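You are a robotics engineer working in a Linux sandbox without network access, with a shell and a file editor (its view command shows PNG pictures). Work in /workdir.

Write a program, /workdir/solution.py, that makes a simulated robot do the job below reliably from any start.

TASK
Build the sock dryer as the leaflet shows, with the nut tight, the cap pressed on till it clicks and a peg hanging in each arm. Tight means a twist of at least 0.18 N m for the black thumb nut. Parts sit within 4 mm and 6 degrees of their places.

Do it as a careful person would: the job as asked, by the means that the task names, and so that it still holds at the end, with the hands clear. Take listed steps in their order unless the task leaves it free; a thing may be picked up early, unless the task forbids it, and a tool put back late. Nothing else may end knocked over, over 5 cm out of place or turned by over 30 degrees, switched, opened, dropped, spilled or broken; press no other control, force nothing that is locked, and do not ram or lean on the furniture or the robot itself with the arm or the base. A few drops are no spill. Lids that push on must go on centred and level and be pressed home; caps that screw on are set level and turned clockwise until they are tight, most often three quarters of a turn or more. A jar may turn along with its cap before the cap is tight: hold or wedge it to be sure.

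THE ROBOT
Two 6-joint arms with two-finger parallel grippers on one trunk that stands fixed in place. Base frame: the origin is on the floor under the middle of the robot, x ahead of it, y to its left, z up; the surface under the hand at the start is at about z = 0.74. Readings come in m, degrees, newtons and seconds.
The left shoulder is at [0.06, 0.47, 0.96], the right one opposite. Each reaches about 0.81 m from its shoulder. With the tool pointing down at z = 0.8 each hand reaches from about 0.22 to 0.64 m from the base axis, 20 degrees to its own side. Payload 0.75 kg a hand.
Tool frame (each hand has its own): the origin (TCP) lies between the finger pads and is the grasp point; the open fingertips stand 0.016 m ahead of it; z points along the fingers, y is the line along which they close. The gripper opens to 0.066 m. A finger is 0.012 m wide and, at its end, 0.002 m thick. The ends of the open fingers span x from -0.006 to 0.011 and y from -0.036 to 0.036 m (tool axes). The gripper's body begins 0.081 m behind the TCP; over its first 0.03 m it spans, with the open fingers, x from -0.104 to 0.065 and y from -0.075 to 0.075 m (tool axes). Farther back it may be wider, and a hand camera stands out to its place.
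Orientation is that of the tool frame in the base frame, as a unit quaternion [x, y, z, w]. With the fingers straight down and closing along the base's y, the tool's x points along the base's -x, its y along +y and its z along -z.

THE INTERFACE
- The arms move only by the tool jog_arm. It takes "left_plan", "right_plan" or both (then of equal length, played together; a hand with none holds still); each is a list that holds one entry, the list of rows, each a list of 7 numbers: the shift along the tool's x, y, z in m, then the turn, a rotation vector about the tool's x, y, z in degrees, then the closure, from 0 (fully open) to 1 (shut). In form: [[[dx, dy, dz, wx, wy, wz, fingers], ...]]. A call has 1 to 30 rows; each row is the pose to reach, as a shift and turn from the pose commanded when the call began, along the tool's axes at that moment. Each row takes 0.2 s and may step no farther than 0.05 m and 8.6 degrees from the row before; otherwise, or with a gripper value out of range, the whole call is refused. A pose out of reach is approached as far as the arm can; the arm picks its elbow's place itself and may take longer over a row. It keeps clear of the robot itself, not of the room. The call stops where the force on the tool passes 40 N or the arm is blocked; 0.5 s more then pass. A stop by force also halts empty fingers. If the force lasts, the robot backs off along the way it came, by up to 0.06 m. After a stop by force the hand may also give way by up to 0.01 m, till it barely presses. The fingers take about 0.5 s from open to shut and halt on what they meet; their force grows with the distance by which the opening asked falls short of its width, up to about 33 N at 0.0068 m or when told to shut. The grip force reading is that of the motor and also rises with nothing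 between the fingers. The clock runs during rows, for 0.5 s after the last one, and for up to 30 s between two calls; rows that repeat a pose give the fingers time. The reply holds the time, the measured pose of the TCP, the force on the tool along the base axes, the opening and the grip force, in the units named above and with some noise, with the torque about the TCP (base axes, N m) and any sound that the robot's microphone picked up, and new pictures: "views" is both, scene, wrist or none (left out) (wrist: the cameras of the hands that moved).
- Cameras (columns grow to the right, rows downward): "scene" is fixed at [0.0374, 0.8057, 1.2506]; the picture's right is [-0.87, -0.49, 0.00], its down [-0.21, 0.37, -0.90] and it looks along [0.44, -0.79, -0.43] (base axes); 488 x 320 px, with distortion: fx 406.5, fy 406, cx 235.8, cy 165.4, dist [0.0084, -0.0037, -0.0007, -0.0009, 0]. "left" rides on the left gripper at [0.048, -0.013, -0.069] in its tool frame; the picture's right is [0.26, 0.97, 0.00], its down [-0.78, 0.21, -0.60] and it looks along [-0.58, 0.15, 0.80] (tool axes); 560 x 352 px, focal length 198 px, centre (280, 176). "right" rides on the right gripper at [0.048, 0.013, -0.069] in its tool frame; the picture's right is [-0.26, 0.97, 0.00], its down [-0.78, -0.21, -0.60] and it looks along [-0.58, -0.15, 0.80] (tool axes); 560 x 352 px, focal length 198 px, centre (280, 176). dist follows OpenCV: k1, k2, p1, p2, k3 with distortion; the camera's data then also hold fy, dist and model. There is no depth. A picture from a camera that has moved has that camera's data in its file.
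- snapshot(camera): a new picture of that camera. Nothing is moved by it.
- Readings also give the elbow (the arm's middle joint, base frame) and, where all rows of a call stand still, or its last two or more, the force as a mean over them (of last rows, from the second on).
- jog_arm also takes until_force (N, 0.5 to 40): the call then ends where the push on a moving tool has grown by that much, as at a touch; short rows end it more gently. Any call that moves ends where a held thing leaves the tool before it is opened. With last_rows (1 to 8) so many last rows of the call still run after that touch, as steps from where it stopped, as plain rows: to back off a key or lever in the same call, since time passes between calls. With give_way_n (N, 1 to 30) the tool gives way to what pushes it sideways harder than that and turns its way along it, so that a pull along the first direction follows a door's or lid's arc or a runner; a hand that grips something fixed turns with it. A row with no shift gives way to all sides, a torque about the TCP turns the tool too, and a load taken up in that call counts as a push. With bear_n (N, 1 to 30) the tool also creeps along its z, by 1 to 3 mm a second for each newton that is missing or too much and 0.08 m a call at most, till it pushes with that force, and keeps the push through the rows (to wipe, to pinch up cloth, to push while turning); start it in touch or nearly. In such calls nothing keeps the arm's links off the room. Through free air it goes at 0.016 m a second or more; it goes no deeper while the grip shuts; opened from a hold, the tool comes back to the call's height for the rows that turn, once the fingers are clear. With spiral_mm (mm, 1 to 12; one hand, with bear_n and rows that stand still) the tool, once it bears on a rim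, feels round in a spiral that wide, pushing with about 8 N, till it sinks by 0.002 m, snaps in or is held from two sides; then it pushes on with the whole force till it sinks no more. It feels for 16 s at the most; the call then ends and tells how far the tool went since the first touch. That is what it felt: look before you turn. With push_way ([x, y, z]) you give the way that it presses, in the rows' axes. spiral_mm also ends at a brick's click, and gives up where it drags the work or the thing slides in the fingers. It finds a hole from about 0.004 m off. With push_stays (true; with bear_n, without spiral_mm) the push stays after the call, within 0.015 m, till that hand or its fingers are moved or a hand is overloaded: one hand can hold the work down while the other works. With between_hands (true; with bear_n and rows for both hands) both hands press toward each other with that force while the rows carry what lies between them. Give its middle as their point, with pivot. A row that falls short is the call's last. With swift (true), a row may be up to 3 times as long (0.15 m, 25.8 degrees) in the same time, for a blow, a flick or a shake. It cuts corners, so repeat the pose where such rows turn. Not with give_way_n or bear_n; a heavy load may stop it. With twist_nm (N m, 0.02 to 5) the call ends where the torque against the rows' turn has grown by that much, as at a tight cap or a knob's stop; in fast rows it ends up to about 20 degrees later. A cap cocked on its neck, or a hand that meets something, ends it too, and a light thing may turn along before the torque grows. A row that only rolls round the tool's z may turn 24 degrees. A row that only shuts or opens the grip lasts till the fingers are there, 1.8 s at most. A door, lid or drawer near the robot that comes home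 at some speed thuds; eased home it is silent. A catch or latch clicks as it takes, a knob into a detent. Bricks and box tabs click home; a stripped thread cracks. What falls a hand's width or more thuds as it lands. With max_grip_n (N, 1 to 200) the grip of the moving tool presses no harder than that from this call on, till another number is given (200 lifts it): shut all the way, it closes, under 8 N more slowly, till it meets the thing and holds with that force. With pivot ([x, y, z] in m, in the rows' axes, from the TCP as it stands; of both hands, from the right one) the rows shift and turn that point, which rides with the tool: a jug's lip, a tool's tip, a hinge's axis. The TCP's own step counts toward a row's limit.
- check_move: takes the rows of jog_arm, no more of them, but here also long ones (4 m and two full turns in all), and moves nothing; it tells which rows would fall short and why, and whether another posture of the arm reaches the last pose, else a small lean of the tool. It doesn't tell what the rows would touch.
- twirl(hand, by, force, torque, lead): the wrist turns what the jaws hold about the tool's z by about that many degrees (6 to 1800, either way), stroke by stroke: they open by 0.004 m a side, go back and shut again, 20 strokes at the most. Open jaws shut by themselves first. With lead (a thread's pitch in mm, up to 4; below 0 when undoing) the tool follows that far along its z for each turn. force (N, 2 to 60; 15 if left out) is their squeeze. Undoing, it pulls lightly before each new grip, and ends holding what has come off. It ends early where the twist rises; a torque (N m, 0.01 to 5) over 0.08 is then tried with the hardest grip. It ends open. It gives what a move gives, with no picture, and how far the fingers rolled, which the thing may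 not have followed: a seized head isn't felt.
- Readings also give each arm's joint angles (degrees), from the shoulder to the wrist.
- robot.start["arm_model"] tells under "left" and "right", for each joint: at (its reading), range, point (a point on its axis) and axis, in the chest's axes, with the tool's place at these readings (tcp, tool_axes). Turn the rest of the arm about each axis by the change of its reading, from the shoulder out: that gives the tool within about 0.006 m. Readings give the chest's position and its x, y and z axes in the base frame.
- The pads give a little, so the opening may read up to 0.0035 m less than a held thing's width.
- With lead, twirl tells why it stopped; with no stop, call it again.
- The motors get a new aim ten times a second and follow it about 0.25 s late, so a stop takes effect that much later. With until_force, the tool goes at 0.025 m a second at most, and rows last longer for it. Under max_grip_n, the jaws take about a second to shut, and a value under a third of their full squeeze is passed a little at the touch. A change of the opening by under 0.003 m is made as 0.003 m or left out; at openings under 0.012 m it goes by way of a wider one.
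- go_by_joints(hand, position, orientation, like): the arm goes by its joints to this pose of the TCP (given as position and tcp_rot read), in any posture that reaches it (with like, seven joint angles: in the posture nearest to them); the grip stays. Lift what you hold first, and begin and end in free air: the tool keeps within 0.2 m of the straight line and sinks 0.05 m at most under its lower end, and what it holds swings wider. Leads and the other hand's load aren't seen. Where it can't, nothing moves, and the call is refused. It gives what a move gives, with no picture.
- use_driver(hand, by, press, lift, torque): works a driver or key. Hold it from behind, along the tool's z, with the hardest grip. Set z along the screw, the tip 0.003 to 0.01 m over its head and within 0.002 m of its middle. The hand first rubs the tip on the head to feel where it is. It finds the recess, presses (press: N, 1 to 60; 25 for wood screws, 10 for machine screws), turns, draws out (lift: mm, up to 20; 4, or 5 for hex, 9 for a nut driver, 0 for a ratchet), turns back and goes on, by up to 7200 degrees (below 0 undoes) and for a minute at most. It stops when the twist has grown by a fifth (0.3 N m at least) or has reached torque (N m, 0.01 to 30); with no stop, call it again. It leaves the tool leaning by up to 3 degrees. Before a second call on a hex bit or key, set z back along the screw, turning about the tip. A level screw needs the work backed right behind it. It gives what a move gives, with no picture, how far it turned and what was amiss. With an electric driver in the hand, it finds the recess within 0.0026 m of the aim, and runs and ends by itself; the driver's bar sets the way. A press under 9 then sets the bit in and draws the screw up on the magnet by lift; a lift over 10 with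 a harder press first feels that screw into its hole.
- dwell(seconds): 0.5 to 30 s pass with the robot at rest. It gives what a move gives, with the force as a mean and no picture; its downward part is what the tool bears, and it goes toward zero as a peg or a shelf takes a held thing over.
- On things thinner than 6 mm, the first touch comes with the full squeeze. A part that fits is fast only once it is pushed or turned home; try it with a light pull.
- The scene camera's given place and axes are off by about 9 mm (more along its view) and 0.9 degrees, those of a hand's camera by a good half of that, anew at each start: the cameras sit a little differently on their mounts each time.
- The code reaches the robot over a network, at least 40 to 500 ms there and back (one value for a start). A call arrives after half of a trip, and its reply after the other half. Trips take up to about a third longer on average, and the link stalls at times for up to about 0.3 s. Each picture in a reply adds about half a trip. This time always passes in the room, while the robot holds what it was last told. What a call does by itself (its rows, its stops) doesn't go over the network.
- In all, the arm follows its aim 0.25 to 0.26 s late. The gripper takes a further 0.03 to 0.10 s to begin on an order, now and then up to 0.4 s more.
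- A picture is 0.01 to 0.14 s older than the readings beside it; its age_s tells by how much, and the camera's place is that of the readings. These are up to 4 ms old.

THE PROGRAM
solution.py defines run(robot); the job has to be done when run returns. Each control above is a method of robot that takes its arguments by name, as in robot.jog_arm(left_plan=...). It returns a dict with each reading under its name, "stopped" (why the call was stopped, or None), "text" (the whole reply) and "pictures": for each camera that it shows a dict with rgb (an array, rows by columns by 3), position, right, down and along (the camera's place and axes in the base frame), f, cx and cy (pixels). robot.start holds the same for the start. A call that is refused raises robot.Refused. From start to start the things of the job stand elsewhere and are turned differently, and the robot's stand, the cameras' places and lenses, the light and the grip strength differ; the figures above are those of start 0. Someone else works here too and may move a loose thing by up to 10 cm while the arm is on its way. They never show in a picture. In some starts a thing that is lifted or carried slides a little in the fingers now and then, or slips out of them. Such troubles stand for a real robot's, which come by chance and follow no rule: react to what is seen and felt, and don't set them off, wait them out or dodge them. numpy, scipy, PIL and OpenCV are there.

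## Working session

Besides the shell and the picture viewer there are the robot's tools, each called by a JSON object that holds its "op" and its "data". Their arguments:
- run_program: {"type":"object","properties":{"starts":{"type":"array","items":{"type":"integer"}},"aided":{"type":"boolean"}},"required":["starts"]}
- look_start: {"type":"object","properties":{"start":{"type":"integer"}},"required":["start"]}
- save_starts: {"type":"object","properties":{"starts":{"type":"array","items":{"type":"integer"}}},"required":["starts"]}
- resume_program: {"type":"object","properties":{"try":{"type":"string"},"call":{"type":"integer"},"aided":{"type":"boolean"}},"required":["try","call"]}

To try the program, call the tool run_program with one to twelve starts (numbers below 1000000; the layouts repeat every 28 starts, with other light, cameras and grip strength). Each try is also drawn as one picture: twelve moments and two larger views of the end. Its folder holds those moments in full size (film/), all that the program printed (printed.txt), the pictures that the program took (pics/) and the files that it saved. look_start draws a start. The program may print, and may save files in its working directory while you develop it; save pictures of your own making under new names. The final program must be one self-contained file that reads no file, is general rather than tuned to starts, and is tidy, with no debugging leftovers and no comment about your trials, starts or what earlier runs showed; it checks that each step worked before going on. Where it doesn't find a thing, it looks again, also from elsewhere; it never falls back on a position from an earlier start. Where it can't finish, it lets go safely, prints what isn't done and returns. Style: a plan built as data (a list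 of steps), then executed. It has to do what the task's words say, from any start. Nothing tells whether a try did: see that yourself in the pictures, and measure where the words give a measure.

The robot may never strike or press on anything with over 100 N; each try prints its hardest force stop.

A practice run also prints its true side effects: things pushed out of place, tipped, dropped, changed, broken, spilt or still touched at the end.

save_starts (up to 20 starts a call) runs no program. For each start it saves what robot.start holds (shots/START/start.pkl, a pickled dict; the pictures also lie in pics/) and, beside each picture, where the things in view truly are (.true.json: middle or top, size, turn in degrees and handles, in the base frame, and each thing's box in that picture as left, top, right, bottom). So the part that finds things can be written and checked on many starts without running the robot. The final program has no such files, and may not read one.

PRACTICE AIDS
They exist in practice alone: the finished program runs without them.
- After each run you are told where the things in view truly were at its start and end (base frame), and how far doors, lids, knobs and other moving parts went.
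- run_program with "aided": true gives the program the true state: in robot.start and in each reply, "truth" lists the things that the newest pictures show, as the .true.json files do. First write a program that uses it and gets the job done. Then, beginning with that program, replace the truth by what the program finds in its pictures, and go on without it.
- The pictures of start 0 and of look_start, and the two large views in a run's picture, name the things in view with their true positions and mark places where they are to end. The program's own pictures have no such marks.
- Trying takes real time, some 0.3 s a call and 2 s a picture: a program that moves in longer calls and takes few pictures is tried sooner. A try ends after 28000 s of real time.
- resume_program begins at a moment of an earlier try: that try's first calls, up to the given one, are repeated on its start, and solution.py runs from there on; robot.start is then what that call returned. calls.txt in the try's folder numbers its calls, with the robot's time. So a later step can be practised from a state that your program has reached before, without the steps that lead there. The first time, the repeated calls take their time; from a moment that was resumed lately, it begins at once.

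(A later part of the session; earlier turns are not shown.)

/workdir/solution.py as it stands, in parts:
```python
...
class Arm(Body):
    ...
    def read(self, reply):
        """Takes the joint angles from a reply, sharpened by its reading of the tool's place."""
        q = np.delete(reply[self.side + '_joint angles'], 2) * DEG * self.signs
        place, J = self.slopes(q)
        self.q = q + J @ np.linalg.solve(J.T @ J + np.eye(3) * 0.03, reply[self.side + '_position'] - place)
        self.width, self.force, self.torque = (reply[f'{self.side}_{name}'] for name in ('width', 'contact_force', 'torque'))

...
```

View /workdir/runs/037_start166/film.png

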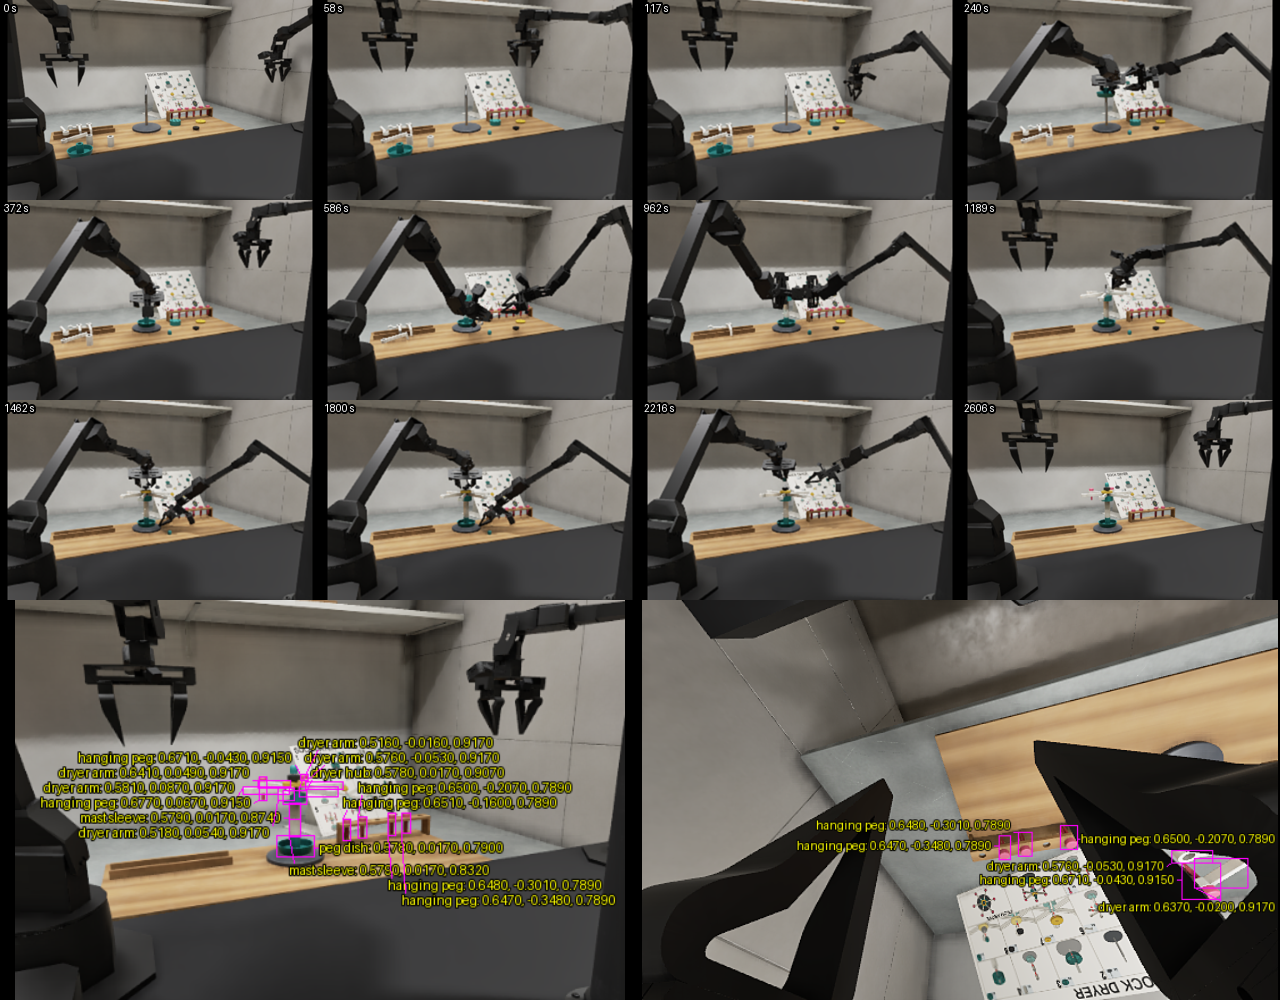

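```bash
cd /workdir; cp -r src old/src_037; cat src/a_math.py src/b_shapes.py src/d_arm.py
```

```text
from collections import namedtuple
from contextlib import suppress
from functools import cache, cached_property, partial
from itertools import product

import cv2
import numpy as np
from scipy.linalg import block_diag
from scipy.ndimage import uniform_filter
from scipy.sparse.csgraph import dijkstra
from scipy.spatial.transform import Rotation

DEG = np.pi / 180
EYE = np.eye(4)


# ---------------------------------------------------------------- poses (4 x 4, or stacks of them)

def turn(axis, angle):
    """Rotation about x, y or z (0, 1, 2)."""
    angle = np.asarray(angle, float)
    T = np.tile(EYE, angle.shape + (1, 1))
    i, j = (axis + 1) % 3, (axis + 2) % 3
    T[..., i, i] = T[..., j, j] = np.cos(angle)
    T[..., j, i] = np.sin(angle)
    T[..., i, j] = -T[..., j, i]
    return T


def at(x=0.0, y=0.0, z=0.0):
    """Translation."""
    p = np.stack(np.broadcast_arrays(x, y, z), -1)
    T = np.tile(EYE, p.shape[:-1] + (1, 1))
    T[..., :3, 3] = p
    return T


def pose(six):
    """Pose from a shift and a rotation vector."""
    six = np.asarray(six, float)
    T = at(six[..., 0], six[..., 1], six[..., 2])
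    T[..., :3, :3] = Rotation.from_rotvec(six[..., 3:].reshape(-1, 3)).as_matrix().reshape(six.shape[:-1] + (3, 3))
    return T


def six(T):
    """Shift and rotation vector of a pose."""
    w = Rotation.from_matrix(T[..., :3, :3].reshape(-1, 3, 3)).as_rotvec()
    return np.concatenate([T[..., :3, 3], w.reshape(T.shape[:-2] + (3,))], -1)


def inv(T):
    return np.linalg.inv(T)


def carry(T, points):
    """Points (n x 3) taken along by a pose."""
    return points @ np.swapaxes(T[..., :3, :3], -1, -2) + T[..., None, :3, 3]


def norm(v):
    return np.linalg.norm(v, axis=-1)


def apart(A, B):
    """Distance and angle between two poses."""
    d = six(inv(A) @ B)
    return norm(d[..., :3]), norm(d[..., 3:])


def near(A, B, distance, degrees):
    shift, angle = apart(A, B)
    return shift < distance and angle < degrees * DEG


def about(points, T):
    """The motion T, made about some points in place of the origin."""
    shift = at(*np.moveaxis(points, -1, 0))
    return shift @ T @ inv(shift)


def blend(A, B, count):
    """Poses along the straight way from A (left out) to B."""
    return A @ pose(np.linspace(0, 1, count + 1)[1:, None] * six(inv(A) @ B))


def wrap(angle, period=2 * np.pi):
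    return (angle + period / 2) % period - period / 2


def ramp(x, zero, one):
    return np.clip((x - zero) / (one - zero), 0, 1)


def grid(*axes):
    """All combinations of the given values, one array for each."""
    return [a.ravel() for a in np.meshgrid(*axes, indexing='ij')]


def in_batches(function, array, size):
    return np.concatenate([function(array[i:i + size]) for i in range(0, len(array), size)])


# ---------------------------------------------------------------- kinematics

SHOULDER = np.array([0.06, 0.47, 0.96])
UPPER_ARM, ELBOW_OFFSET, FOREARM, WRIST = 0.3, 0.05955, 0.3, 0.1998
LOW = np.array([-175, -104, 2, -175, -105, -175]) * DEG
HIGH = np.array([175, 70, 178, 175, 122, 175]) * DEG
FLANGE = at(WRIST) @ turn(1, 90 * DEG)
DOWN = turn(1, 180 * DEG)


def links(q, shoulder):
    """Frames of upper arm, forearm and tool."""
    upper = shoulder @ turn(2, q[..., 0]) @ turn(1, q[..., 1])
    fore = upper @ at(ELBOW_OFFSET, 0, UPPER_ARM) @ turn(1, q[..., 2] - 90 * DEG)
    tool = fore @ at(FOREARM) @ turn(0, q[..., 3]) @ turn(1, q[..., 4]) @ turn(0, q[..., 5]) @ FLANGE
    return upper, fore, tool


def joints_for(tool, shoulder):
    """Both postures of the wrist that reach a pose (nan where it is out of reach)."""
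    W = inv(shoulder) @ tool @ inv(FLANGE)
    x, y, z = np.moveaxis(W[..., :3, 3], -1, 0)
    r, upper = np.hypot(x, y), np.hypot(UPPER_ARM, ELBOW_OFFSET)
    d = np.hypot(r, z)
    cosine = (upper ** 2 + d ** 2 - FOREARM ** 2) / (2 * upper * d)
    lean = np.arctan2(r, z) - np.arccos(np.where(abs(cosine) < 1, cosine, np.nan))
    pitch = np.arctan2(upper * np.cos(lean) - z, r - upper * np.sin(lean))
    waist, lift = np.arctan2(y, x), lean - np.arctan2(ELBOW_OFFSET, UPPER_ARM)
    M = turn(1, -pitch) @ turn(2, -waist) @ W
    bend = np.arccos(np.clip(M[..., 0, 0], -1, 1))
    return np.stack([np.stack([waist, lift, pitch + 90 * DEG - lift, np.arctan2(s * M[..., 1, 0], -s * M[..., 2, 0]),
                               s * bend, np.arctan2(s * M[..., 0, 1], s * M[..., 0, 2])], -1) for s in (1, -1)])


# ---------------------------------------------------------------- shapes

ROOM = 0.03
# Styles of edges: a rounded one shows only in outline, and an absent one marks a face as plain.
SHARP, ROUNDED, ABSENT = 0, 1, -1


def ring(radius, z, corners=36, x=0.0, y=0.0, start=0.0):
    a = start + np.arange(corners) * 2 * np.pi / corners
    return np.c_[x + radius * np.cos(a), y + radius * np.sin(a), np.full(corners, z)]


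def oblong(x0, x1, y0, y1, z):
    return np.array([[x0, y0, z], [x1, y0, z], [x1, y1, z], [x0, y1, z]], float)


def unit(v):
    return v / norm(v)[..., None]


def along(a, b, step):
    """Evenly spread points between a and b."""
    count = int(norm(b - a) / step + 0.37) + 1
    return a + (b - a) * ((np.arange(count) + 0.5) / count)[:, None]


def depth_in(solids, points):
    """How far each point lies inside each convex solid (below 0: outside)."""
    planes = solids.reshape(-1, 4).astype(np.float32)
    heights = planes[:, :3] @ points.T.astype(np.float32) + planes[:, 3:]
    return -heights.reshape(solids.shape[:2] + (-1,)).max(1).T


class Shape:
    """Edge samples (point, direction, two face normals, style, piece), skin samples (point, normal) and convex solids."""

    def __init__(self, step, colour=None):
        self.step, self.colour = step, colour
        self.edges, self.skin, self.solids, self.balls, self.corners = [], [], [], [], []

    def line(self, a, b, normal, other, style=SHARP):
        self.edges += [[*p, *unit(b - a), *normal, *other, style, len(self.solids)] for p in along(a, b, self.step)]

    def hole(self, outline, up=1, style=SHARP):
        for a, b in zip(outline, np.roll(outline, -1, 0)):
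            self.line(a, b, (0, 0, up), (0, 0, up), style)
        return self

    def loft(self, low, high, rims=(True, True), sides=True, solid=True):
        """A convex body between two level outlines."""
        count, middle = len(low), (low + high) / 2
        out = unit(np.cross(np.roll(middle, -1, 0) - middle, high - low))
        for i in range(count):
            j = (i + 1) % count
            for outline, up, drawn in zip((low, high), (-1, 1), rims):
                if drawn:
                    self.line(outline[i], outline[j], (0, 0, up), out[i])
            if sides:
                self.line(low[i], high[i], out[i - 1], out[i], ROUNDED if count >= 12 else SHARP)
            if count < 16 or i % 2:
                for share in along(np.zeros(1), np.ones(1), 0.005 / norm(high[i] - low[i])):
                    self.skin += [[*p, *out[i]] for p in along(*(low + share * (high - low))[[i, j]], 0.005)]
        if solid:
            few = slice(None, None, max(1, count // 12))
            normals = np.r_[out[few], [[0, 0, -1], [0, 0, 1]]]
            planes = np.c_[normals, -(normals * np.r_[low[few], low[:1], high[:1]]).sum(1)]
            planes[:-2, 3] += 0.03 * norm(low[0] - low.mean(0)) * (count >= 12)
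            self.solids.append(planes[np.arange(14) % len(planes)])
            self.corners += [*low[few], *high[few]]
            self.balls.append([*middle.mean(0), norm(np.r_[low, high] - middle.mean(0)).max()])
            for outline, up in ((low, -1), (high, 1)):
                x, y = grid(*[along(outline[:, k].min()[None], outline[:, k].max()[None], 0.005)[:, 0] for k in (0, 1)])
                face = np.c_[x, y, np.full(len(x), outline[0, 2])]
                self.skin += [[*p, 0, 0, up] for p in face[depth_in(self.solids[-1][None], face)[:, 0] > -1e-4]]
        return self

    def box(self, x0, x1, y0, y1, z0, z1, **options):
        return self.loft(oblong(x0, x1, y0, y1, z0), oblong(x0, x1, y0, y1, z1), **options)

    def post(self, radius, z0, z1, corners=36, x=0.0, **options):
        return self.loft(ring(radius, z0, corners, x), ring(radius, z1, corners, x), **options)

    def done(self, bores=()):
        """Drops the samples that lie inside the body or over a bore (x, radius)."""
        for name in ('edges', 'skin', 'solids', 'balls', 'corners'):
            setattr(self, name, np.array(getattr(self, name), float))
        points, split = self.edges[:, :3], 4e-4 * (self.edges[:, 6:9] - self.edges[:, 9:12])
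        buried = np.maximum(depth_in(self.solids, points + split), depth_in(self.solids, points - split)).max(1)
        self.edges = self.edges[(buried < 1e-4) | (self.edges[:, 12] == ROUNDED)]
        keep = depth_in(self.solids, self.skin[:, :3] + 5e-4 * self.skin[:, 3:]).max(1) < 0
        for x, radius in bores:
            keep &= np.hypot(self.skin[:, 0] - x, self.skin[:, 1]) > radius
        self.skin = self.skin[keep]
        return self

    @cached_property
    def field(self):
        low, high = self.corners.min(0) - ROOM, self.corners.max(0) + ROOM
        cell = norm(high - low) / 150
        axes = [np.arange(a, b, cell) for a, b in zip(low, high)]
        depth = [depth_in(self.solids, np.transpose(grid([x], *axes[1:]))).max(1) for x in axes[0]]
        return low.astype(np.float32), np.float32(1 / cell), -np.reshape(depth, [len(a) for a in axes])

    def distance(self, points):
        """How near the nearest of these points comes to the shape, up to ROOM (below 0: inside)."""
        low, scale, values = self.field
        cells = (points - low) * scale + 0.5
        cells = cells[((cells >= 0) & (cells < values.shape)).all(1)].astype(np.int32)
        return values[tuple(cells.T)].min(initial=ROOM)


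class Body:
    """Something with a pose T. It may ride on a base, and it may have a home pose from which it strays little."""
    base = home = None

    def __init__(self, local, base=None):
        self.local, self.base = local, base

    @property
    def T(self):
        return self.base.T @ self.local if self.base else self.local

    @property
    def place(self):
        return self.T[:3, 3]

    def ride(self, base):
        self.local, self.base = inv(base.T) @ self.T if base else self.T, base
        return self

    def chain(self):
        return [self] + (self.base.chain() if self.base else [])


class Thing(Body):
    """A body with a shape."""

    def __init__(self, kind, local, base=None):
        super().__init__(local, base)
        self.kind, self.shape, self.rating = kind, SHAPES[kind], 0

    def skin(self):
        return np.c_[carry(self.T, self.shape.skin[:, :3]), self.shape.skin[:, 3:] @ self.T[:3, :3].T]

    def points(self, shrink=0):
        skin = self.shape.skin
        return carry(self.T, skin[:, :3] - shrink * skin[:, 3:] if shrink else np.r_[skin[:, :3], self.shape.corners])

    def solids(self):
        return self.shape.solids @ inv(self.T)

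    def balls(self):
        return np.c_[carry(self.T, self.shape.balls[:, :3]), self.shape.balls[:, 3]]


# ---------------------------------------------------------------- arms

SAG = np.array([0, 1.16, 1.03, 3, 1, 0]) * DEG
FRICTION = np.array([0.12, 0.275, 0.34, 0.15, 0.15, 0.15]) * DEG
FRICTION_PER_LOAD = np.array([0, 0.5, 0, 0, 1, 0]) * DEG
STIFFNESS = np.array([73, 260, 245, 41, 120, 10])
# How far an arm may be from its drawing: base pose, joint zeros, bending under load, camera mount.
ERROR_SIZES = np.r_[0.04, 0.04, 0.004, np.array([0.3, 0.3, 5, 0.6, 0.5, 0.5, 3.5, 2, 3, 0.1, 0.3, 0.5, 0.5, 0.8, 0.1]) * DEG,
                    0.0035, 0.0035, 0.007, np.full(3, 0.35 * DEG)]
GRIP_FORCE = 30


class Setback(Exception):
    """A step didn't go as planned."""


class Blocked(Setback):
    """No move was made."""


def nudges(count):
    return np.r_[np.zeros((1, count)), np.eye(count) * 1e-5]


class Arm(Body):
    """One arm: its readings, its true kinematics as far as learnt, and moves that allow for sag and friction."""

    def __init__(self, robot, side):
        self.robot, self.side, self.way = robot, side, 1 if side == 'left' else -1
        self.signs = np.array([-self.way, 1, 1, -self.way, 1, -self.way])
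        self.shoulder = at(*SHOULDER * [1, self.way, 1])
        self.mount = at(0.0477, -0.0126 * self.way, -0.0685) @ turn(2, 165.17 * DEG * self.way) @ turn(1, 36.62 * DEG) @ turn(2, -90 * DEG)
        self.errors, self.drift, self.sightings, self.trail = np.zeros(len(ERROR_SIZES)), EYE, [], []
        self.other = self.held = self.lost = self.command = self.way_out = None
        self.closure, self.slack, self.bias, self.sounds = 0.0, np.zeros(6), np.zeros(6), ''
        self.whim, self.anchored, self.gains = np.zeros((2, 6)), False, np.ones(3, np.float32)
        self.read(robot.start)

    @property
    def local(self):
        return self.tool(self.q)

    def slopes(self, q, point=np.zeros(3)):
        """Where a point of the tool is by the drawing, and how each joint moves it."""
        places = (links(q[..., None, :] + nudges(6), self.shoulder)[2] @ [*point, 1])[..., :3]
        return places[..., 0, :], (places[..., 1:, :] - places[..., :1, :]) / 1e-5

    def read(self, reply):
        """Takes the joint angles from a reply, sharpened by its reading of the tool's place."""
        q = np.delete(reply[self.side + '_joint angles'], 2) * DEG * self.signs
        place, J = self.slopes(q)
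        self.q = q + J @ np.linalg.solve(J.T @ J + np.eye(3) * 0.03, reply[self.side + '_position'] - place)
        self.width, self.force, self.torque = (reply[f'{self.side}_{name}'] for name in ('width', 'contact_force', 'torque'))

    def call(self, control, **arguments):
        try:
            reply = getattr(self.robot, control)(**arguments)
        except self.robot.Refused as refusal:
            self.command = None
            raise Blocked(f'the {self.side} arm cannot go on ({refusal})')
        for arm in (self, self.other):
            arm.read(reply)
            arm.sounds += str(reply.get('heard', ''))
            if reply['stopped'] or any('out of reach' in key for key in reply):
                arm.command = None
        for arm in (self, self.other):
            if arm.held and (arm.width < max(0.3 * arm.grip - 0.002, 0.002) or arm is self and 'left the tool' in str(reply['stopped'])):
                arm.lost, arm.held = arm.held.ride(None), None
                raise Setback(f'the {arm.lost.kind} slipped out of the {arm.side} hand')
        return reply

    def heard_click(self):
        """Whether something has clicked home and not popped off since."""
        return max(self.sounds.rfind('click'), self.sounds.rfind('snap')) > self.sounds.rfind('pop')

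    def twist(self, point):
        """The torque on the tool about the upright through a point."""
        return (self.torque + np.cross(self.place - point, self.force))[2]

    def loads(self, q):
        """Gravity's torque on each joint, as a lever of the hand's weight."""
        upper, fore, tool = links(q, self.shoulder)
        elbow, wrist, hand = fore[..., :3, 3], carry(fore, np.array([[FOREARM, 0, 0]]))[..., 0, :], tool[..., :3, 3]
        hand = (hand + wrist) / 2 - wrist
        roll = fore @ turn(0, q[..., 3])
        levers = [(upper[..., :3, 1], hand + 1.6 * (wrist - elbow) + 2.6 * (elbow - upper[..., :3, 3])),
                  (upper[..., :3, 1], hand + 1.6 * (wrist - elbow)), (fore[..., :3, 0], hand), (roll[..., :3, 1], hand)]
        torques = [axis[..., 1] * lever[..., 0] - axis[..., 0] * lever[..., 1] for axis, lever in levers]
        return np.stack([0 * torques[0], *torques, 0 * torques[0]], -1)

    def frames(self, q, errors=None):
        """Where upper arm, forearm and tool truly are at these readings."""
        e = self.errors if errors is None else errors
        return links(q + e[..., 6:12] + e[..., 12:18] * self.loads(q), self.drift @ self.shoulder @ pose(e[..., :6]))

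    def tool(self, q):
        return self.frames(q)[2]

    def camera(self, q, errors=None):
        e = self.errors if errors is None else errors
        return self.frames(q, e)[2] @ self.mount @ pose(e[..., 18:])

    def learn(self):
        """Fits the arm's errors to the camera poses that the pictures have shown."""
        q, seen, weights = map(np.array, zip(*self.sightings))
        self.drift = EYE
        for _ in range(4):
            miss = six(inv(self.camera(q, self.errors + nudges(len(self.errors))[:, None])) @ seen)
            J = np.moveaxis(miss[0] - miss[1:], 0, -1) / 1e-5
            surprise = np.einsum('ni,nij,nj->n', miss[0], weights, miss[0])
            JW = np.swapaxes(J, 1, 2) @ weights / (1 + surprise / max(12, 2 * np.median(surprise)))[:, None, None]
            self.errors = self.errors + np.linalg.solve((JW @ J).sum(0) + np.diag(ERROR_SIZES ** -2),
                                                        (JW @ miss[0][..., None]).sum(0)[:, 0] - self.errors / ERROR_SIZES ** 2)

    def postures(self, tool):
        """The readings at which the tool truly has this pose, for both postures of the wrist."""
        q = joints_for(tool, self.drift @ self.shoulder @ pose(self.errors[:6])) - self.errors[6:12]
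        return q - self.errors[12:18] * self.loads(q - self.errors[12:18] * self.loads(q))

    def points(self, q, width=None):
        """The whole arm, with what it holds, as an obstacle."""
        upper, fore, tool = self.frames(q)
        rod = np.concatenate([ring(0.038, z, 10) for z in np.linspace(0, 0.3, 16)])
        hand = [thing.points()[::3] for thing in hand_at(tool, width or self.width)]
        load = [Thing(self.held.kind, tool @ self.held.local).points()] if self.held else []
        return np.concatenate([*hand, *load, carry(upper, rod), carry(fore @ turn(1, 90 * DEG), rod)])

    def between(self, path, step):
        """The path, cut into pieces over which no part of the hand goes farther than the step."""
        out = [path[0]]
        for a, b in zip(path, path[1:]):
            tools = links(np.linspace(a, b, 9), self.shoulder)[2]
            shift, angle = apart(tools[:-1], tools[1:])
            size = max(8 * shift.max() / step, 8 * angle.max() / (step * 2.9), abs(b - a).max() / (step * 4.5))
            out += list(np.linspace(a, b, int(size) + 2)[1:])
        return np.array(out)

    def trace(self, tools, q):
        """The postures that lead on from q along a row of tool poses, or None where the arm can't follow them smoothly."""
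        path = [q]
        for both in np.swapaxes(self.postures(np.array(tools)), 0, 1):
            path.append(min(path[-1] + wrap(both - path[-1]), key=lambda q: abs(q - path[-1]).sum()))
        path = np.array(path)
        return path[1:] if ((path[1:] > LOW) & (path[1:] < HIGH)).all() and abs(np.diff(path, axis=0)).max() < 25 * DEG else None

    def line(self, q, tools, step=0.008):
        """The postures that lead on from q through some tool poses in straight lines."""
        line = [self.tool(q)]
        for T in tools:
            shift, angle = apart(line[-1], T)
            line += list(blend(line[-1], T, int(max(shift, 0.3 * angle) / step) + 1))
        path = self.trace(line[1:], q)
        if path is None:
            raise Setback(f'the {self.side} arm cannot reach that far')
        return path

    def anchor(self):
        """After a stop the commanded pose is unknown: commands the pose where the arm stands, or else guesses that it is that."""
        if self.command is None:
            aim = self.q - SAG * self.loads(self.q) + self.bias
            T = links(aim, self.shoulder)[2]
            self.anchored = False
            with suppress(Blocked):
                self.call('go_by_joints', hand=self.side, position=T[:3, 3].tolist(), like=np.insert(aim * self.signs / DEG, 2, 0).tolist(),
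                          orientation=Rotation.from_matrix(T[:3, :3]).as_quat().tolist())
                self.anchored = True
            self.command, self.slack = aim, np.zeros(6)

    def play(self, aims, step=0.045, **options):
        """Commands a row of postures. Tells whether all of them ran."""
        self.anchor()
        aims = self.between([self.command, *aims], step)[1:]
        for i in range(0, len(aims), 30):
            part, start = aims[i:i + 30], links(self.command, self.shoulder)[2]
            rows = np.c_[six(inv(start) @ links(part, self.shoulder)[2]) / [1, 1, 1, DEG, DEG, DEG], np.full(len(part), self.closure)]
            self.command = part[-1]
            self.call('jog_arm', **{self.side + '_plan': [rows.tolist()]}, **options)
            if self.command is None:
                return False
        return True

    def follow(self, path, step=0.035, **options):
        """Makes the soft joints follow straight pieces between postures. Tells whether they were not stopped."""
        self.anchor()
        path, aims = self.between([self.q, *path], step), []
        for before, q, load in zip(path, path[1:], self.loads(path[1:])):
            self.slack = np.clip(self.slack + (q - before) / (0.08 * DEG), -1, 1)
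            aims.append(q - SAG * load + (FRICTION + FRICTION_PER_LOAD * abs(load)) * self.slack + self.bias)
        return self.play([*aims, aims[-1]], **options)

    def go(self, path):
        if not self.follow(path) and abs(self.q - path[-1]).max() > 3 * DEG:
            raise Setback(f'the {self.side} arm was stopped')

    def glide(self, *tools, step=0.008):
        self.go(self.line(self.q, tools, step))

    def amend(self, q):
        """Allows from now on for most of what the joints lack of a posture."""
        miss = q - self.q
        self.bias = np.clip(self.bias + 0.8 * miss - 0.3 * np.clip(miss, -0.4 * DEG, 0.4 * DEG), -2 * DEG, 2 * DEG)

    def settle(self, tool, tolerance, tries=3):
        """Goes to a pose in free air and corrects till the readings show it there."""
        for _ in range(tries):
            path = self.line(self.q, [tool])
            self.go(path)
            self.amend(path[-1])
            if norm((self.place - tool[:3, 3]) * [1, 1, 0.5]) < tolerance:
                break

    def push(self, tools, point, forces, step=0.006):
        """Aims at these poses, and so much beyond them that a point of the tool pushes with these forces."""
        path = np.array([self.line(self.q, [tool], 0.02)[-1] for tool in tools])
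        give = (self.slopes(path, point)[1] @ np.array(forces, float)[..., None])[..., 0] / STIFFNESS
        return self.play(path - SAG * self.loads(path) + self.bias + give, step)

    def fingers(self, width, force=200):
        """Opens to a width, or at 0 grips with a force."""
        self.anchor()
        self.closure = 1 - min(float(width) / OPEN, 1)
        self.play([self.command], max_grip_n=force)

    def take(self, part, aim, grasp, width):
        """Grips a part, having aimed the tool at a pose. Tells whether it is between the fingers."""
        miss = pose(six(about(-PAD, inv(self.T) @ aim)) * [1, 0, 1, 0, 1, 0])
        self.fingers(0, GRIP_FORCE)
        self.call('dwell', seconds=0.5)
        if max(width - 0.007, 0.003) < self.width < width + 0.005:
            self.held, self.grip = part, width
            part.base, part.local, part.home = self, about(PAD, miss) @ inv(grasp), None
        return self.held is part

    def release(self, width):
        part, self.held = self.held.ride(None), None
        self.fingers(width)
        return part
```

```bash
cd /workdir; cat src/e_vision.py src/f_search.py
```

```text
# ---------------------------------------------------------------- pictures

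CAMERA_PLAY = np.r_[np.full(3, 0.001), np.full(3, 0.25 * DEG)]
TABLE_TINT = np.array([1.004, 1.011, 0.987])


def hidden(points, eye, things, margin):
    """Which points the things, grown by the margin, hide from the eye. What nearly touches the eye is shrunk."""
    solids, balls = np.concatenate([t.solids() for t in things]), np.concatenate([t.balls() for t in things])
    rays, centres = points - eye, balls[:, :3] - eye
    reach = unit(rays) @ centres.T
    i, j = np.nonzero((norm(centres) ** 2 - reach ** 2 < (balls[:, 3] + 0.003) ** 2) & (reach - balls[:, 3] < norm(rays)[:, None]))
    at_eye = (solids[..., :3] @ eye + solids[..., 3] - margin)[j]
    at_eye += np.maximum(0.006 - at_eye.max(1, keepdims=True), 0)
    rise = (solids[j, :, :3] @ rays[i, :, None])[..., 0]
    crossing = -at_eye / np.where(abs(rise) < 1e-9, 1e-9, rise)
    cut = np.where(rise <= -1e-9, crossing, 0).max(1) < np.where(rise > -1e-9, crossing, 1).min(1)
    return np.bincount(i[cut], minlength=len(points)) > 0


def surround(image):
    """The median around each pixel."""
    small = np.clip(image[2::4, 2::4], 0, 255).astype(np.uint8)
    return cv2.resize(cv2.medianBlur(small, 17).astype(np.float32), image.shape[::-1])


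def linear(tones):
    """Undoes the cameras' softening of bright tones."""
    return tones * (1 + 0.8 * (tones / 255) ** 5)


class Picture(Body):
    """A hand camera's picture, with its pose as best known."""

    def __init__(self, arm, data):
        self.arm, self.q, self.width = arm, arm.q, arm.width
        self.other_q, self.other_width = arm.other.q, arm.other.width
        self.f, self.centre = data['f'], np.array([data['cx'], data['cy']]) - 0.5
        self.size = np.array(data['rgb'].shape[1::-1])
        self.tones = cv2.GaussianBlur(data['rgb'].astype(np.float32), (0, 0), 0.6)
        self.maps, self.woods = {}, None
        self.reset()

    def reset(self):
        """Puts the camera and the grippers where the arms' readings say."""
        self.local = self.home = self.arm.camera(self.q)
        self.tool = inv(self.T) @ self.arm.tool(self.q)
        self.other_hand = hand_at(self.arm.other.tool(self.other_q), self.other_width)

    def project(self, points, T=None):
        X = carry(inv(self.T if T is None else T), points)
        return X[..., :2] / np.maximum(X[..., 2:], 1e-3) * self.f + self.centre, X[..., 2]

    def rays(self, pixels):
        return np.c_[(pixels - self.centre) / self.f, np.ones(len(pixels))] @ self.T[:3, :3].T

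    def shows(self, points, things=()):
        """Which points lie in the picture with nothing in front of them."""
        uv, depth = self.project(points)
        seen = (depth > 0.02) & (uv > 3).all(1) & (uv < self.size - 4).all(1)
        for blinds, margin in ((hand_at(self.T @ self.tool, self.width)[1:], 0.0012), (self.other_hand, 0.002), (things, -4e-4)):
            if blinds and seen.any():
                seen[seen] = ~hidden(points[seen], self.place, blinds, margin)
        return seen

    def outline(self, thing, things):
        """The thing's edge samples in view, some pixels apart (in its own frame)."""
        E, view = thing.shape.edges, carry(inv(thing.T), self.place[None]) - thing.shape.edges[:, :3]
        first, second = (view * E[:, 6:9]).sum(1) > 0, (view * E[:, 9:12]).sum(1) > 0
        E = E[np.where(E[:, 12] == ROUNDED, first != second, first | second)]
        uv, across = self.across(E, thing.T)
        cells = np.c_[uv / 3, np.arctan2(*across.T) % np.pi].astype(int) @ [4, 8192, 1]
        E = E[np.unique(cells, return_index=True)[1]]
        return E[self.shows(carry(thing.T, E[:, :3]), things)]

    def across(self, E, T):
        """Pixels of edge samples, and the direction across each edge."""
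        uv = self.project(carry(T, E[:, :3]))[0]
        way = self.project(carry(T, E[:, :3] + 1e-4 * E[:, 3:6]))[0] - uv
        return uv, unit(way[:, ::-1] * [-1, 1] + 1e-12)

    def edge_offsets(self, uv, across, width):
        """How far across each sample the nearest clear edge lies, and how clear it is."""
        steps = np.arange(-int(5 * width) - 3, int(5 * width) + 4) / 2
        line = uv[:, None] + steps[:, None] * across[:, None]
        tones = sum(cv2.remap(self.tones, (line + k * across[:, None, ::-1] * [-1, 1]).astype(np.float32), None, cv2.INTER_CUBIC,
                              borderMode=cv2.BORDER_REPLICATE) for k in (-1, 0, 1)) / 3
        slope = norm(tones[:, 2:] - tones[:, :-2])
        before, peak, after, steps = slope[:, :-2], slope[:, 1:-1], slope[:, 2:], steps[2:-2]
        strength = ((peak >= after) & (peak > before)) * 8 * peak / np.sqrt(abs(tones[:, 2:-2].mean(-1)) + 10)
        merit = np.minimum(strength, 30) * np.exp(-steps ** 2 / (2 * width ** 2))
        best = np.arange(len(uv)), merit.argmax(1)
        fine = 0.25 * (before - after)[best] / np.minimum((before - 2 * peak + after)[best], -1e-6)
        return steps[best[1]] + np.clip(fine, -0.25, 0.25), ramp(strength[best], 4, 16)

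    def wood_offsets(self, uv, across, width):
        """The same for the step from wood to anything else, which can be told from far off."""
        steps, span = np.arange(-int(3 * width) - 14, int(3 * width) + 15), min(int(width) + 2, 14)
        wood = np.cumsum(self.lookup(self.wood(), uv[:, None] + steps[:, None] * across[:, None]), 1)
        step, steps = (2 * wood[:, span:-span] - wood[:, 2 * span:] - wood[:, :-2 * span]) / (2 * span), steps[span:-span] + 0.5
        best = np.argmax(np.where(step > 0.6, step + 0.3 * np.exp(-steps ** 2 / (2 * width ** 2)), 0), 1)
        return steps[best], ramp(step[np.arange(len(uv)), best], 0.6, 0.9)

    def clear(self, things=()):
        """1 where the picture shows what lies on the table, 0 where a gripper or one of the things stands before it."""
        rays = self.rays(np.c_[tuple(grid(*[np.arange(1.5, n, 4) for n in self.size[::-1]]))][:, ::-1])
        ends = self.place + rays * np.minimum((self.place[2] - 0.79) / np.maximum(-rays[:, 2], 1e-3), 1)[:, None]
        clear = self.shows(ends, things).reshape(-1, self.size[0] // 4).astype(np.uint8)
        return cv2.resize(cv2.erode(clear, None, borderValue=0).astype(np.float32), self.size)

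    def wood(self):
        """1 where wood shows, -1 where something else does, 0 behind the grippers."""
        if self.woods is None:
            self.woods = (2 * self.colour('wood') - 1) * self.clear()
        return self.woods

    def colour(self, name):
        """How much each pixel looks like a colour."""
        if name not in self.maps:
            glare = linear(255) * self.arm.gains.min()
            r, g, b = np.moveaxis(np.minimum(linear(self.tones) * self.arm.gains, glare), -1, 0)
            total = r + g + b + 30
            warm, green = (r - b) / total, (2 * g - r - b) / total
            light, wood = total / (6 * surround(total / 6) + 3), ramp(surround(warm * 500 + 100), 130, 150)
            grey = ramp(warm, 0.12, 0.06) * ramp(abs(green), 0.07, 0.04)
            maps = dict(wood=ramp(warm, 0.06, 0.13), teal=ramp(green - warm, 0.06, 0.14), pink=ramp(green, -0.06, -0.12),
                        yellow=ramp(green, 0.04, 0.07) * ramp(warm, 0.03, 0.07),
                        white=grey * np.maximum(ramp(light, 1.03, 1.15), 0.8 * wood * ramp(light, 0.45, 0.65)),
                        black=ramp(warm, 0.16, 0.08) * ramp(abs(green), 0.1, 0.06) * ramp(light - 0.3 * wood, 0.9, 0.65))
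            self.maps = {name: maps[name]}
        return self.maps[name]

    def lookup(self, image, uv):
        flat = np.clip(uv + 0.5, 0, self.size - 1).astype(np.int32) @ np.array([1, self.size[0]], np.int32)
        return image.ravel()[flat]


def spread(thing, frame, millimetres, degrees):
    """How far a thing may be off along and about the axes of a frame, as shifts and turns in its own."""
    T = inv(thing.T) @ frame
    R = T[:3, :3]
    return np.block([[R, np.cross(T[:3, 3], R.T).T], [0 * R, R]]) * np.r_[np.array(millimetres) / 1000, np.array(degrees) * DEG]


def fit(pictures, things, free=None, widths=(2.5, 1.5, 1, 1), play=CAMERA_PLAY, seek=Picture.edge_offsets, blinds=(), evenly=True):
    """Moves the cameras (by their play, if any) and the free things (by their spreads) till the things' edges meet the pictures'.

    Gives for each thing how much of it met an edge and how much is in view; evenly, each of its pieces counts about 1 in a picture."""
    spreads = {**(free or {}), **{picture: play for picture in pictures if play is not None}}
    slots = {body: np.arange(6 * i, 6 * i + 6) for i, body in enumerate(spreads)}
    homes = inv(np.array([body.local if body.home is None else body.home for body in spreads]))
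    stiffness = block_diag(*[inv(S @ S.T) if S.ndim == 2 else np.diag(S ** -2.0) for S in spreads.values()])
    outlines = [[(thing, E) for thing in things for E in [picture.outline(thing, [*things, *blinds])] if len(E)] for picture in pictures]
    for width in widths:
        H, pull = stiffness.copy(), -stiffness @ six(homes @ np.array([body.local for body in spreads])).ravel()
        found = {thing: np.zeros(2) for thing in things}
        for picture, parts in zip(pictures, outlines):
            picture.firmness = np.zeros((6, 6))
            for thing, E in parts:
                uv, across = picture.across(E, thing.T)
                offset, clear = seek(picture, uv, across, width)
                X = carry(inv(picture.T) @ thing.T, E[:, :3])
                depth = np.maximum(X[:, 2], 0.02)
                slope = np.c_[across, -(across * X[:, :2]).sum(1) / depth] * (picture.f / depth)[:, None]
                blur = (0.5 * width) ** 2 + (2e-4 * picture.f / depth) ** 2
                real, met = E[:, 12] != ABSENT, (abs(offset) < 1.5 * np.sqrt(blur)) & (clear > 0.2)
                weight = real * clear / blur / (1 + offset ** 2 / (4 * blur)) ** 2
                share = 1 / ((E[:, 13] == E[:, 13:]).sum(1) + 10) if evenly else np.full(len(E), 0.025)
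                found[thing] += share @ (met == real), share.sum()
                signs = {body: (body in thing.chain()) - (body is picture) for body in (picture, *thing.chain()) if body in spreads}
                if signs:
                    frames = [inv(body.T) @ picture.T for body in signs]
                    J = np.hstack([sign * np.c_[slope @ T[:3, :3].T, np.cross(carry(T, X), slope @ T[:3, :3].T)]
                                   for sign, T in zip(signs.values(), frames)])
                    index = np.concatenate([slots[body] for body in signs])
                    H[np.ix_(index, index)] += J.T * weight @ J
                    pull[index] += J.T @ (weight * offset)
                    if list(signs) == [picture]:
                        picture.firmness += J.T * weight @ J
        for body, step in zip(spreads, np.linalg.solve(H, pull).reshape(-1, 6)):
            body.local = body.local @ pose(step)
    return found


def rate(*counts):
    """How well some things fit, from 0 to 1."""
    hits, samples = np.sum(counts, 0)
    return hits / (samples + 0.25)


def calibrate(pictures):
    """Lets the arms learn from pictures whose poses were fitted."""
    for picture in pictures:
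        weight = picture.firmness @ inv(np.eye(6) + (0.5 * CAMERA_PLAY[:, None]) ** 2 * picture.firmness)
        picture.arm.sightings.append((picture.q, picture.T, weight))
    for arm in {picture.arm for picture in pictures}:
        arm.learn()


def over_board(x, y):
    """How far inside the board's edge a place lies."""
    x0, x1, y0, y1 = BOARD_SPAN
    return np.minimum(np.minimum(x - x0, x1 - x), np.minimum(y - y0, y1 - y))


def best_on_wood(pictures, poses, marks, signs):
    """The pose at which most marks lie on wood (sign 1) or off it (-1)."""
    def match(some):
        return sum((picture.lookup(picture.wood(), uv) * (depth > 0)) @ signs
                   for picture in pictures for uv, depth in [picture.project(marks, inv(some) @ picture.T)])
    return poses[np.argmax(in_batches(match, poses, 200))]


def find_board(pictures, around, reach, degrees):
    """The rough pose of the board, within some reach and degrees of a guess."""
    x, y = grid(np.arange(-0.225, 0.2, 0.015), np.arange(-0.51, 0.52, 0.015))
    inside = np.minimum(over_board(x, y), np.hypot(x, y) - BASE_RADIUS)
    marks, signs = np.c_[x, y, 0 * x + BOARD], np.sign(inside) * (abs(inside) < 0.06)
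    x, y, yaw = grid(*[np.linspace(-reach, reach, 21)] * 2, np.linspace(-degrees, degrees, 9) * DEG)
    return best_on_wood(pictures, around @ at(x, y) @ turn(2, yaw), marks[signs != 0], signs[signs != 0])


def balance(pictures):
    """Learns each camera's colour cast from the grey table, which is the cooler half of the brighter half of what it sees."""
    for arm in {picture.arm for picture in pictures}:
        tones = linear(np.concatenate([picture.tones[::3, ::3].reshape(-1, 3) for picture in pictures if picture.arm is arm]))
        tones = tones[tones.sum(1) > np.median(tones.sum(1))]
        warmth = tones[:, 0] / (tones[:, 2] + 1)
        cast = np.median(tones[warmth <= np.median(warmth)], 0) / TABLE_TINT
        arm.gains = np.float32(cast.mean() / cast)


def align(pictures, layout, reach):
    """Learns the arms' errors afresh from where the pictures show the board; they may be some pixels (reach) off."""
    rim, fixed = [Thing('rim', layout)], [Thing('board', layout), Thing('mast', layout)]
    rounds = [(rim, Picture.wood_offsets, width) for width in (40, 30, 20, 15, 10, 7, 5, 4, 3, 2) if width <= reach]
    for things, seek, width in rounds + [(fixed, Picture.edge_offsets, width) for width in (2, 2, 1.5, 1)]:
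        for picture in pictures:
            picture.reset()
            picture.arm.sightings.clear()
            fit([picture], things, widths=[width] * 2, play=4 * width * CAMERA_PLAY, seek=seek)
        calibrate(pictures)


# ---------------------------------------------------------------- finding parts

VOXEL = 0.002
ROUND = turn(2, np.arange(0, 360, 10) * DEG)
RANDOM = np.random.default_rng(0)
DEMANDS = (0.74, 0.74, 0.74, 0.64, 0.56)
LOOSE = np.r_[np.full(3, 0.003), np.full(3, 8 * DEG)]
# How parts may lie, as turns about their own x and y, and which poses look nearly alike.
LIES = dict(arm=[(0, 0), (0, 10), (180, 0), (90, -5), (-90, -5), (90, -11), (-90, -11)], sleeve=[(0, 0), (90, 0)], disc=[(0, 0)],
            dish=[(0, 0), (0, 0), (108, 0), (146, 0), (180, 0)], hub=[(0, 0), (0, 0), (90, 0), (180, 0)],
            nut=[(0, 0), (37, 0), (180, 0)], cap=[(0, 0), (90, 0), (180, 0)], peg=[(0, 0), (81, 0), (81, 0), (180, 0)])
TWINS = dict(arm=at(z=0.0096) @ turn(0, np.array([90, 180, 270]) * DEG) @ at(z=-0.0096),
             hub=np.r_[turn(2, np.array([15, 30, 45]) * DEG), turn(0, np.pi) @ turn(2, np.array([0, 15, 30, 45]) * DEG)],
             nut=at(z=0.0062) @ turn(0, [np.pi]), cap=turn(0, [np.pi]), peg=turn(2, [np.pi / 2]))


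def ground(points):
    """The height of table, board, rails or base under points given in the board's frame."""
    x, y = points[..., 0], points[..., 1]
    rails = (abs(abs(x - 0.0421) - 0.026) < 0.004) & (abs(y - 0.29) < 0.135)
    return np.select([rails, np.hypot(x, y) < 0.04, np.hypot(x, y) < BASE_RADIUS, over_board(x, y) > 0], [0.7696, 0.7736, BASE_TOP, BOARD], TABLE)


class Volume:
    """How much each place over a stretch of the table has a colour in all the pictures that show it."""

    def __init__(self, pictures, colour, layout, low, high):
        self.layout, self.low, self.count = layout, low, ((high - low) / VOXEL).astype(int)
        total, weight = np.zeros(self.count[::-1], np.float32), np.full(self.count[::-1], 0.25, np.float32)
        x, y = np.meshgrid(*[low[k] + VOXEL * np.arange(self.count[k]) for k in (0, 1)])
        for picture in pictures:
            camera = inv(layout) @ picture.T
            K = np.array([[picture.f, 0, picture.centre[0]], [0, picture.f, picture.centre[1]], [0, 0, 1]]) @ inv(camera)[:3]
            near = 0.04 / ((x - camera[0, 3]) ** 2 + (y - camera[1, 3]) ** 2 + (BOARD - camera[2, 3]) ** 2)
            near = (near * (K[2, 0] * x + K[2, 1] * y + K[2, 2] * BOARD + K[2, 3] > 0.03)).astype(np.float32)
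            layers = np.dstack([picture.colour(colour) * picture.view, picture.view])
            for k in range(self.count[2]):
                plane = np.c_[K[:, :2] * VOXEL, K @ [*low[:2], low[2] + k * VOXEL, 1]]
                seen = cv2.warpPerspective(layers, plane, self.count[:2], flags=cv2.WARP_INVERSE_MAP | cv2.INTER_LINEAR)
                total[k] += seen[..., 0] * near
                weight[k] += seen[..., 1] * near
        total /= weight
        total *= x < leaflet_edge(y)
        self.values = total.T

    def cells(self, points):
        return tuple(np.moveaxis(np.clip((points - self.low) / VOXEL + 0.5, 0, self.count - 1).astype(np.int32), -1, 0))

    def erase(self, thing, fading=0.8):
        for shift in np.array(grid(*[[-0.002, 0, 0.002]] * 3)).T:
            self.values[self.cells(carry(inv(self.layout), thing.points()) + shift)] *= fading

    def guesses(self, kind, count):
        """Poses at which a part rests on the ground, lies within the colour and has none around it."""
        shape = SHAPES[kind]
        share = 1 + 3 * abs(shape.skin[:, 5]) * (kind == 'sleeve')
        skin = RANDOM.choice(shape.skin, min(80, len(share)), replace=False, p=share / share.sum())
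        core, halo = skin[:, :3] - 0.001 * skin[:, 3:], skin[:, :3] + 0.006 * skin[:, 3:]
        halo = halo[depth_in(shape.solids, halo).max(1) < -0.004]
        feet = np.r_[RANDOM.permutation(shape.corners)[:40], skin[:30, :3]]

        def gap(T):
            points = carry(T, feet)
            return (points[..., 2] - ground(points)).min(-1)

        def merit(T):
            lit = 0.15 + np.maximum(T[..., 2, :3] @ skin[:, 3:].T, 0)
            return np.average(self.values[self.cells(carry(T, core))], -1, lit) - 0.7 * self.values[self.cells(carry(T, halo))].mean(-1)

        coarse = self.values[::2, ::2, 4:]
        salient = np.maximum(coarse - 0.8 * uniform_filter(coarse, (23, 23, 1)), 0) ** 3
        spots = np.unravel_index(np.searchsorted(np.cumsum(salient, dtype=float), RANDOM.random(12000) * salient.sum(dtype=float)), salient.shape)
        lies = RANDOM.choice(LIES[kind], 12000) * DEG
        T = turn(2, RANDOM.uniform(0, 2 * np.pi, 12000)) @ turn(1, lies[:, 1]) @ turn(0, lies[:, 0])
        T[:, :3, 3] = self.low + VOXEL * np.transpose(spots) * [2, 2, 1] - (T[:, :3, :3] @ RANDOM.choice(core, 12000)[..., None])[..., 0]
        T[:, 2, 3] -= gap(T)
        marks = core[:6] if kind == 'arm' else np.zeros((1, 3))
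        for keep, size in zip((300, 300, 200, 200, 100, 100, 60, 60, 60, 60), np.geomspace(1, 0.25, 10)):
            T = T[distinct(T, in_batches(merit, T, 1000), marks, keep, 0.006)]
            steps = RANDOM.normal(size=(len(T), 16, 6)) * LOOSE * size * (np.arange(16) > 0)[:, None]
            steps[..., 3:5] *= RANDOM.random((len(T), 16, 1)) < 0.5
            T = T[:, None] @ pose(steps)
            T = T[np.arange(len(T)), (merit(T) - 15 * np.maximum(abs(gap(T)) - 0.002, 0)).argmax(1)]
        T = T[distinct(T, merit(T), marks, count, 0.012)]
        return self.layout @ T[merit(T) > max(0.08, 0.4 * merit(T).max())]


def distinct(poses, merits, marks, count, gap):
    """The best poses that differ by a gap at the marks."""
    order = np.argsort(-merits)[:3000]
    places, kept = carry(poses[order], marks), []
    while len(order) and len(kept) < count:
        kept.append(order[0])
        others = norm(places - places[0]).mean(1) > gap
        order, places = order[others], places[others]
    return kept


def best_views(pictures, thing, count):
    """The pictures that show a thing largest."""
    points = carry(thing.T, thing.shape.corners[::3])
    size = [(picture.lookup(picture.view, uv) * (depth > 0)).mean() / norm(picture.place - thing.place)
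            for picture in pictures for uv, depth in [picture.project(points)]]
    return [pictures[i] for i in np.argsort(size)[::-1][:count] if size[i] > 1]


def likeness(thing, pictures, blinds):
    """The share of a thing's upper faces that shows in its colour."""
    skin, found = thing.skin(), []
    for picture in pictures:
        facing = (skin[:, 5] > 0.5) & ((skin[:, 3:] * unit(picture.place - skin[:, :3])).sum(1) > 0.2)
        points = skin[facing, :3][picture.shows(skin[facing, :3], [thing, *blinds])]
        found += list(picture.lookup(picture.colour(thing.shape.colour), picture.project(points)[0]))
    return np.sum(found) / (len(found) + 3)


def refine(thing, pictures, blinds, rounds=((3, 2, 1.5), (1.5, 1, 1))):
    """Fits a thing's edges to the pictures and rates how well it is seen."""
    for widths in rounds:
        found = fit(pictures, [thing], {thing: widths[0] * LOOSE}, widths, None, blinds=blinds, evenly=False)
    doubt = dict(hub=0.05, dish=0.05, nut=0.04, cap=0.04).get(thing.kind, 0) * (thing.T[2, 2] < -0.5)
    thing.rating = rate(found[thing]) * ramp(likeness(thing, pictures, blinds), -0.2, 0.7) - doubt
    return thing


def best_twin(thing, pictures, blinds):
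    """The best fit among the poses that look like a thing's; a small part may lie any way."""
    while thing.rating > 0.3:
        twins = list(thing.T @ TWINS.get(thing.kind, [EYE]))
        if thing.kind in ('cap', 'nut', 'sleeve') and thing.rating < 0.78:
            twins += [at(*thing.place) @ spin @ turn(0, roll * DEG) for roll, _ in LIES[thing.kind] for spin in ROUND[::3 if roll % 180 else 36]]
        best = max((refine(Thing(thing.kind, twin), pictures, blinds) for twin in twins), key=lambda twin: twin.rating)
        if best.rating < thing.rating + 0.015:
            break
        thing = best
    return thing


def strays(play, twins=()):
    """Ways in which a thing may have moved: not at all, into a pose that looks alike, and by more and more times its play."""
    moves = pose(RANDOM.normal(size=(64, 6)) @ play.T * np.linspace(0.5, 6, 64)[:, None])
    if len(twins):
        moves[3::4] = moves[:16] @ RANDOM.choice(twins, 16)
    return np.array([EYE, *twins, *moves])


def pin(part, pictures, things, play, moves):
    """Fits a part, with the things that ride on it, after each of some moves. The farther it ends, the more it must explain."""
    group, start, fits = [part] + [thing for thing in things if part in thing.chain()[1:]], part.local, []
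    free = {part: play} | {picture: 1.5 * CAMERA_PLAY for picture in pictures if picture is part.base and len(pictures) > 2}
    for move in moves:
        part.home = start @ move
        for body in free:
            body.local = body.home
        for widths in ((4, 3, 2), (1.5, 1.5, 1)):
            counts = fit(pictures, group, free, widths, None, blinds=[thing for thing in things if thing not in group]).values()
        moved = six(inv(start) @ part.local)
        doubt = 0.05 * min(norm(np.linalg.solve(play, moved)), 6) + 0.2 * (part.base in pictures and norm(moved[3:]) > 1)
        fits.append((sum(counts) @ [1, -0.5] - doubt, rate(*counts), part.home, [body.local for body in free]))
        _, part.rating, part.home, poses = max(fits, key=lambda fit: fit[0])
        if len(fits) >= 4 and part.rating > 0.78:
            break
    for body, local in zip(free, poses):
        body.local = local


def search(kind, pictures, volume, known, count):
    """Up to so many parts of a kind that the pictures show besides the known things."""
    found, rated, demands = [], [], list(DEMANDS)
    while len(found) < count and demands:
        demand = demands.pop(0)
        for T in [*volume.guesses(kind, 3 + 2 * (count - len(found))), *volume.layout @ RACK[:6 * (kind == 'peg' and not rated)]]:
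            views = best_views(pictures, Thing(kind, T), 5)
            rated.append(best_twin(refine(Thing(kind, T), views, known + found), views, known + found))
            if rated[-1].rating < 0.5:
                volume.erase(rated[-1], 0.98)
        rated = [thing for thing in rated if thing.rating > min(DEMANDS) and (inv(volume.layout) @ thing.T)[0, 3] > TABLE_EDGE + 0.008]
        for thing in sorted(rated, key=lambda thing: -thing.rating):
            overlap = max((depth_in(other.solids(), thing.points()).max(1) > -0.002).mean() for other in known + found if other.kind != 'board')
            if thing.rating > demand and overlap < 0.25 and len(found) < count:
                found.append(thing)
                volume.erase(thing)
                demands = list(DEMANDS)
    return found
```

```bash
cd /workdir; cat src/[a-j]_*.py > solution.py; python3 -c "import ast;ast.parse(open('solution.py').read())"; wc solution.py; grep -n "open(\|truth\|say(\|pickle\|print(" solution.py; python3 -m pyflakes solution.py 2>&1 | head; md5sum solution.py; cp solution.py old/solution_038.py
(setsid nohup bash -c 'for i in $(seq 1 1400); do echo $(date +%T) $(free -m | awk "/Mem/{print \$3}"); sleep 10; done' > /tmp/mem.txt 2>&1 &) ; pgrep -fa "seq 1" | head
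```

```text
  2156  14276 114165 solution.py
2135:            print(f'{step.name}: {setback}')
2151:            print('Not done:', ', '.join(step.name for step in PLAN[index:]))
2154:        print('The sock dryer is built.')
2156:        print('Not done: clear the hands')
python3.13: No module named pyflakes
9f104de7ffcee2bdcee41eb6379eeff8  solution.py
```

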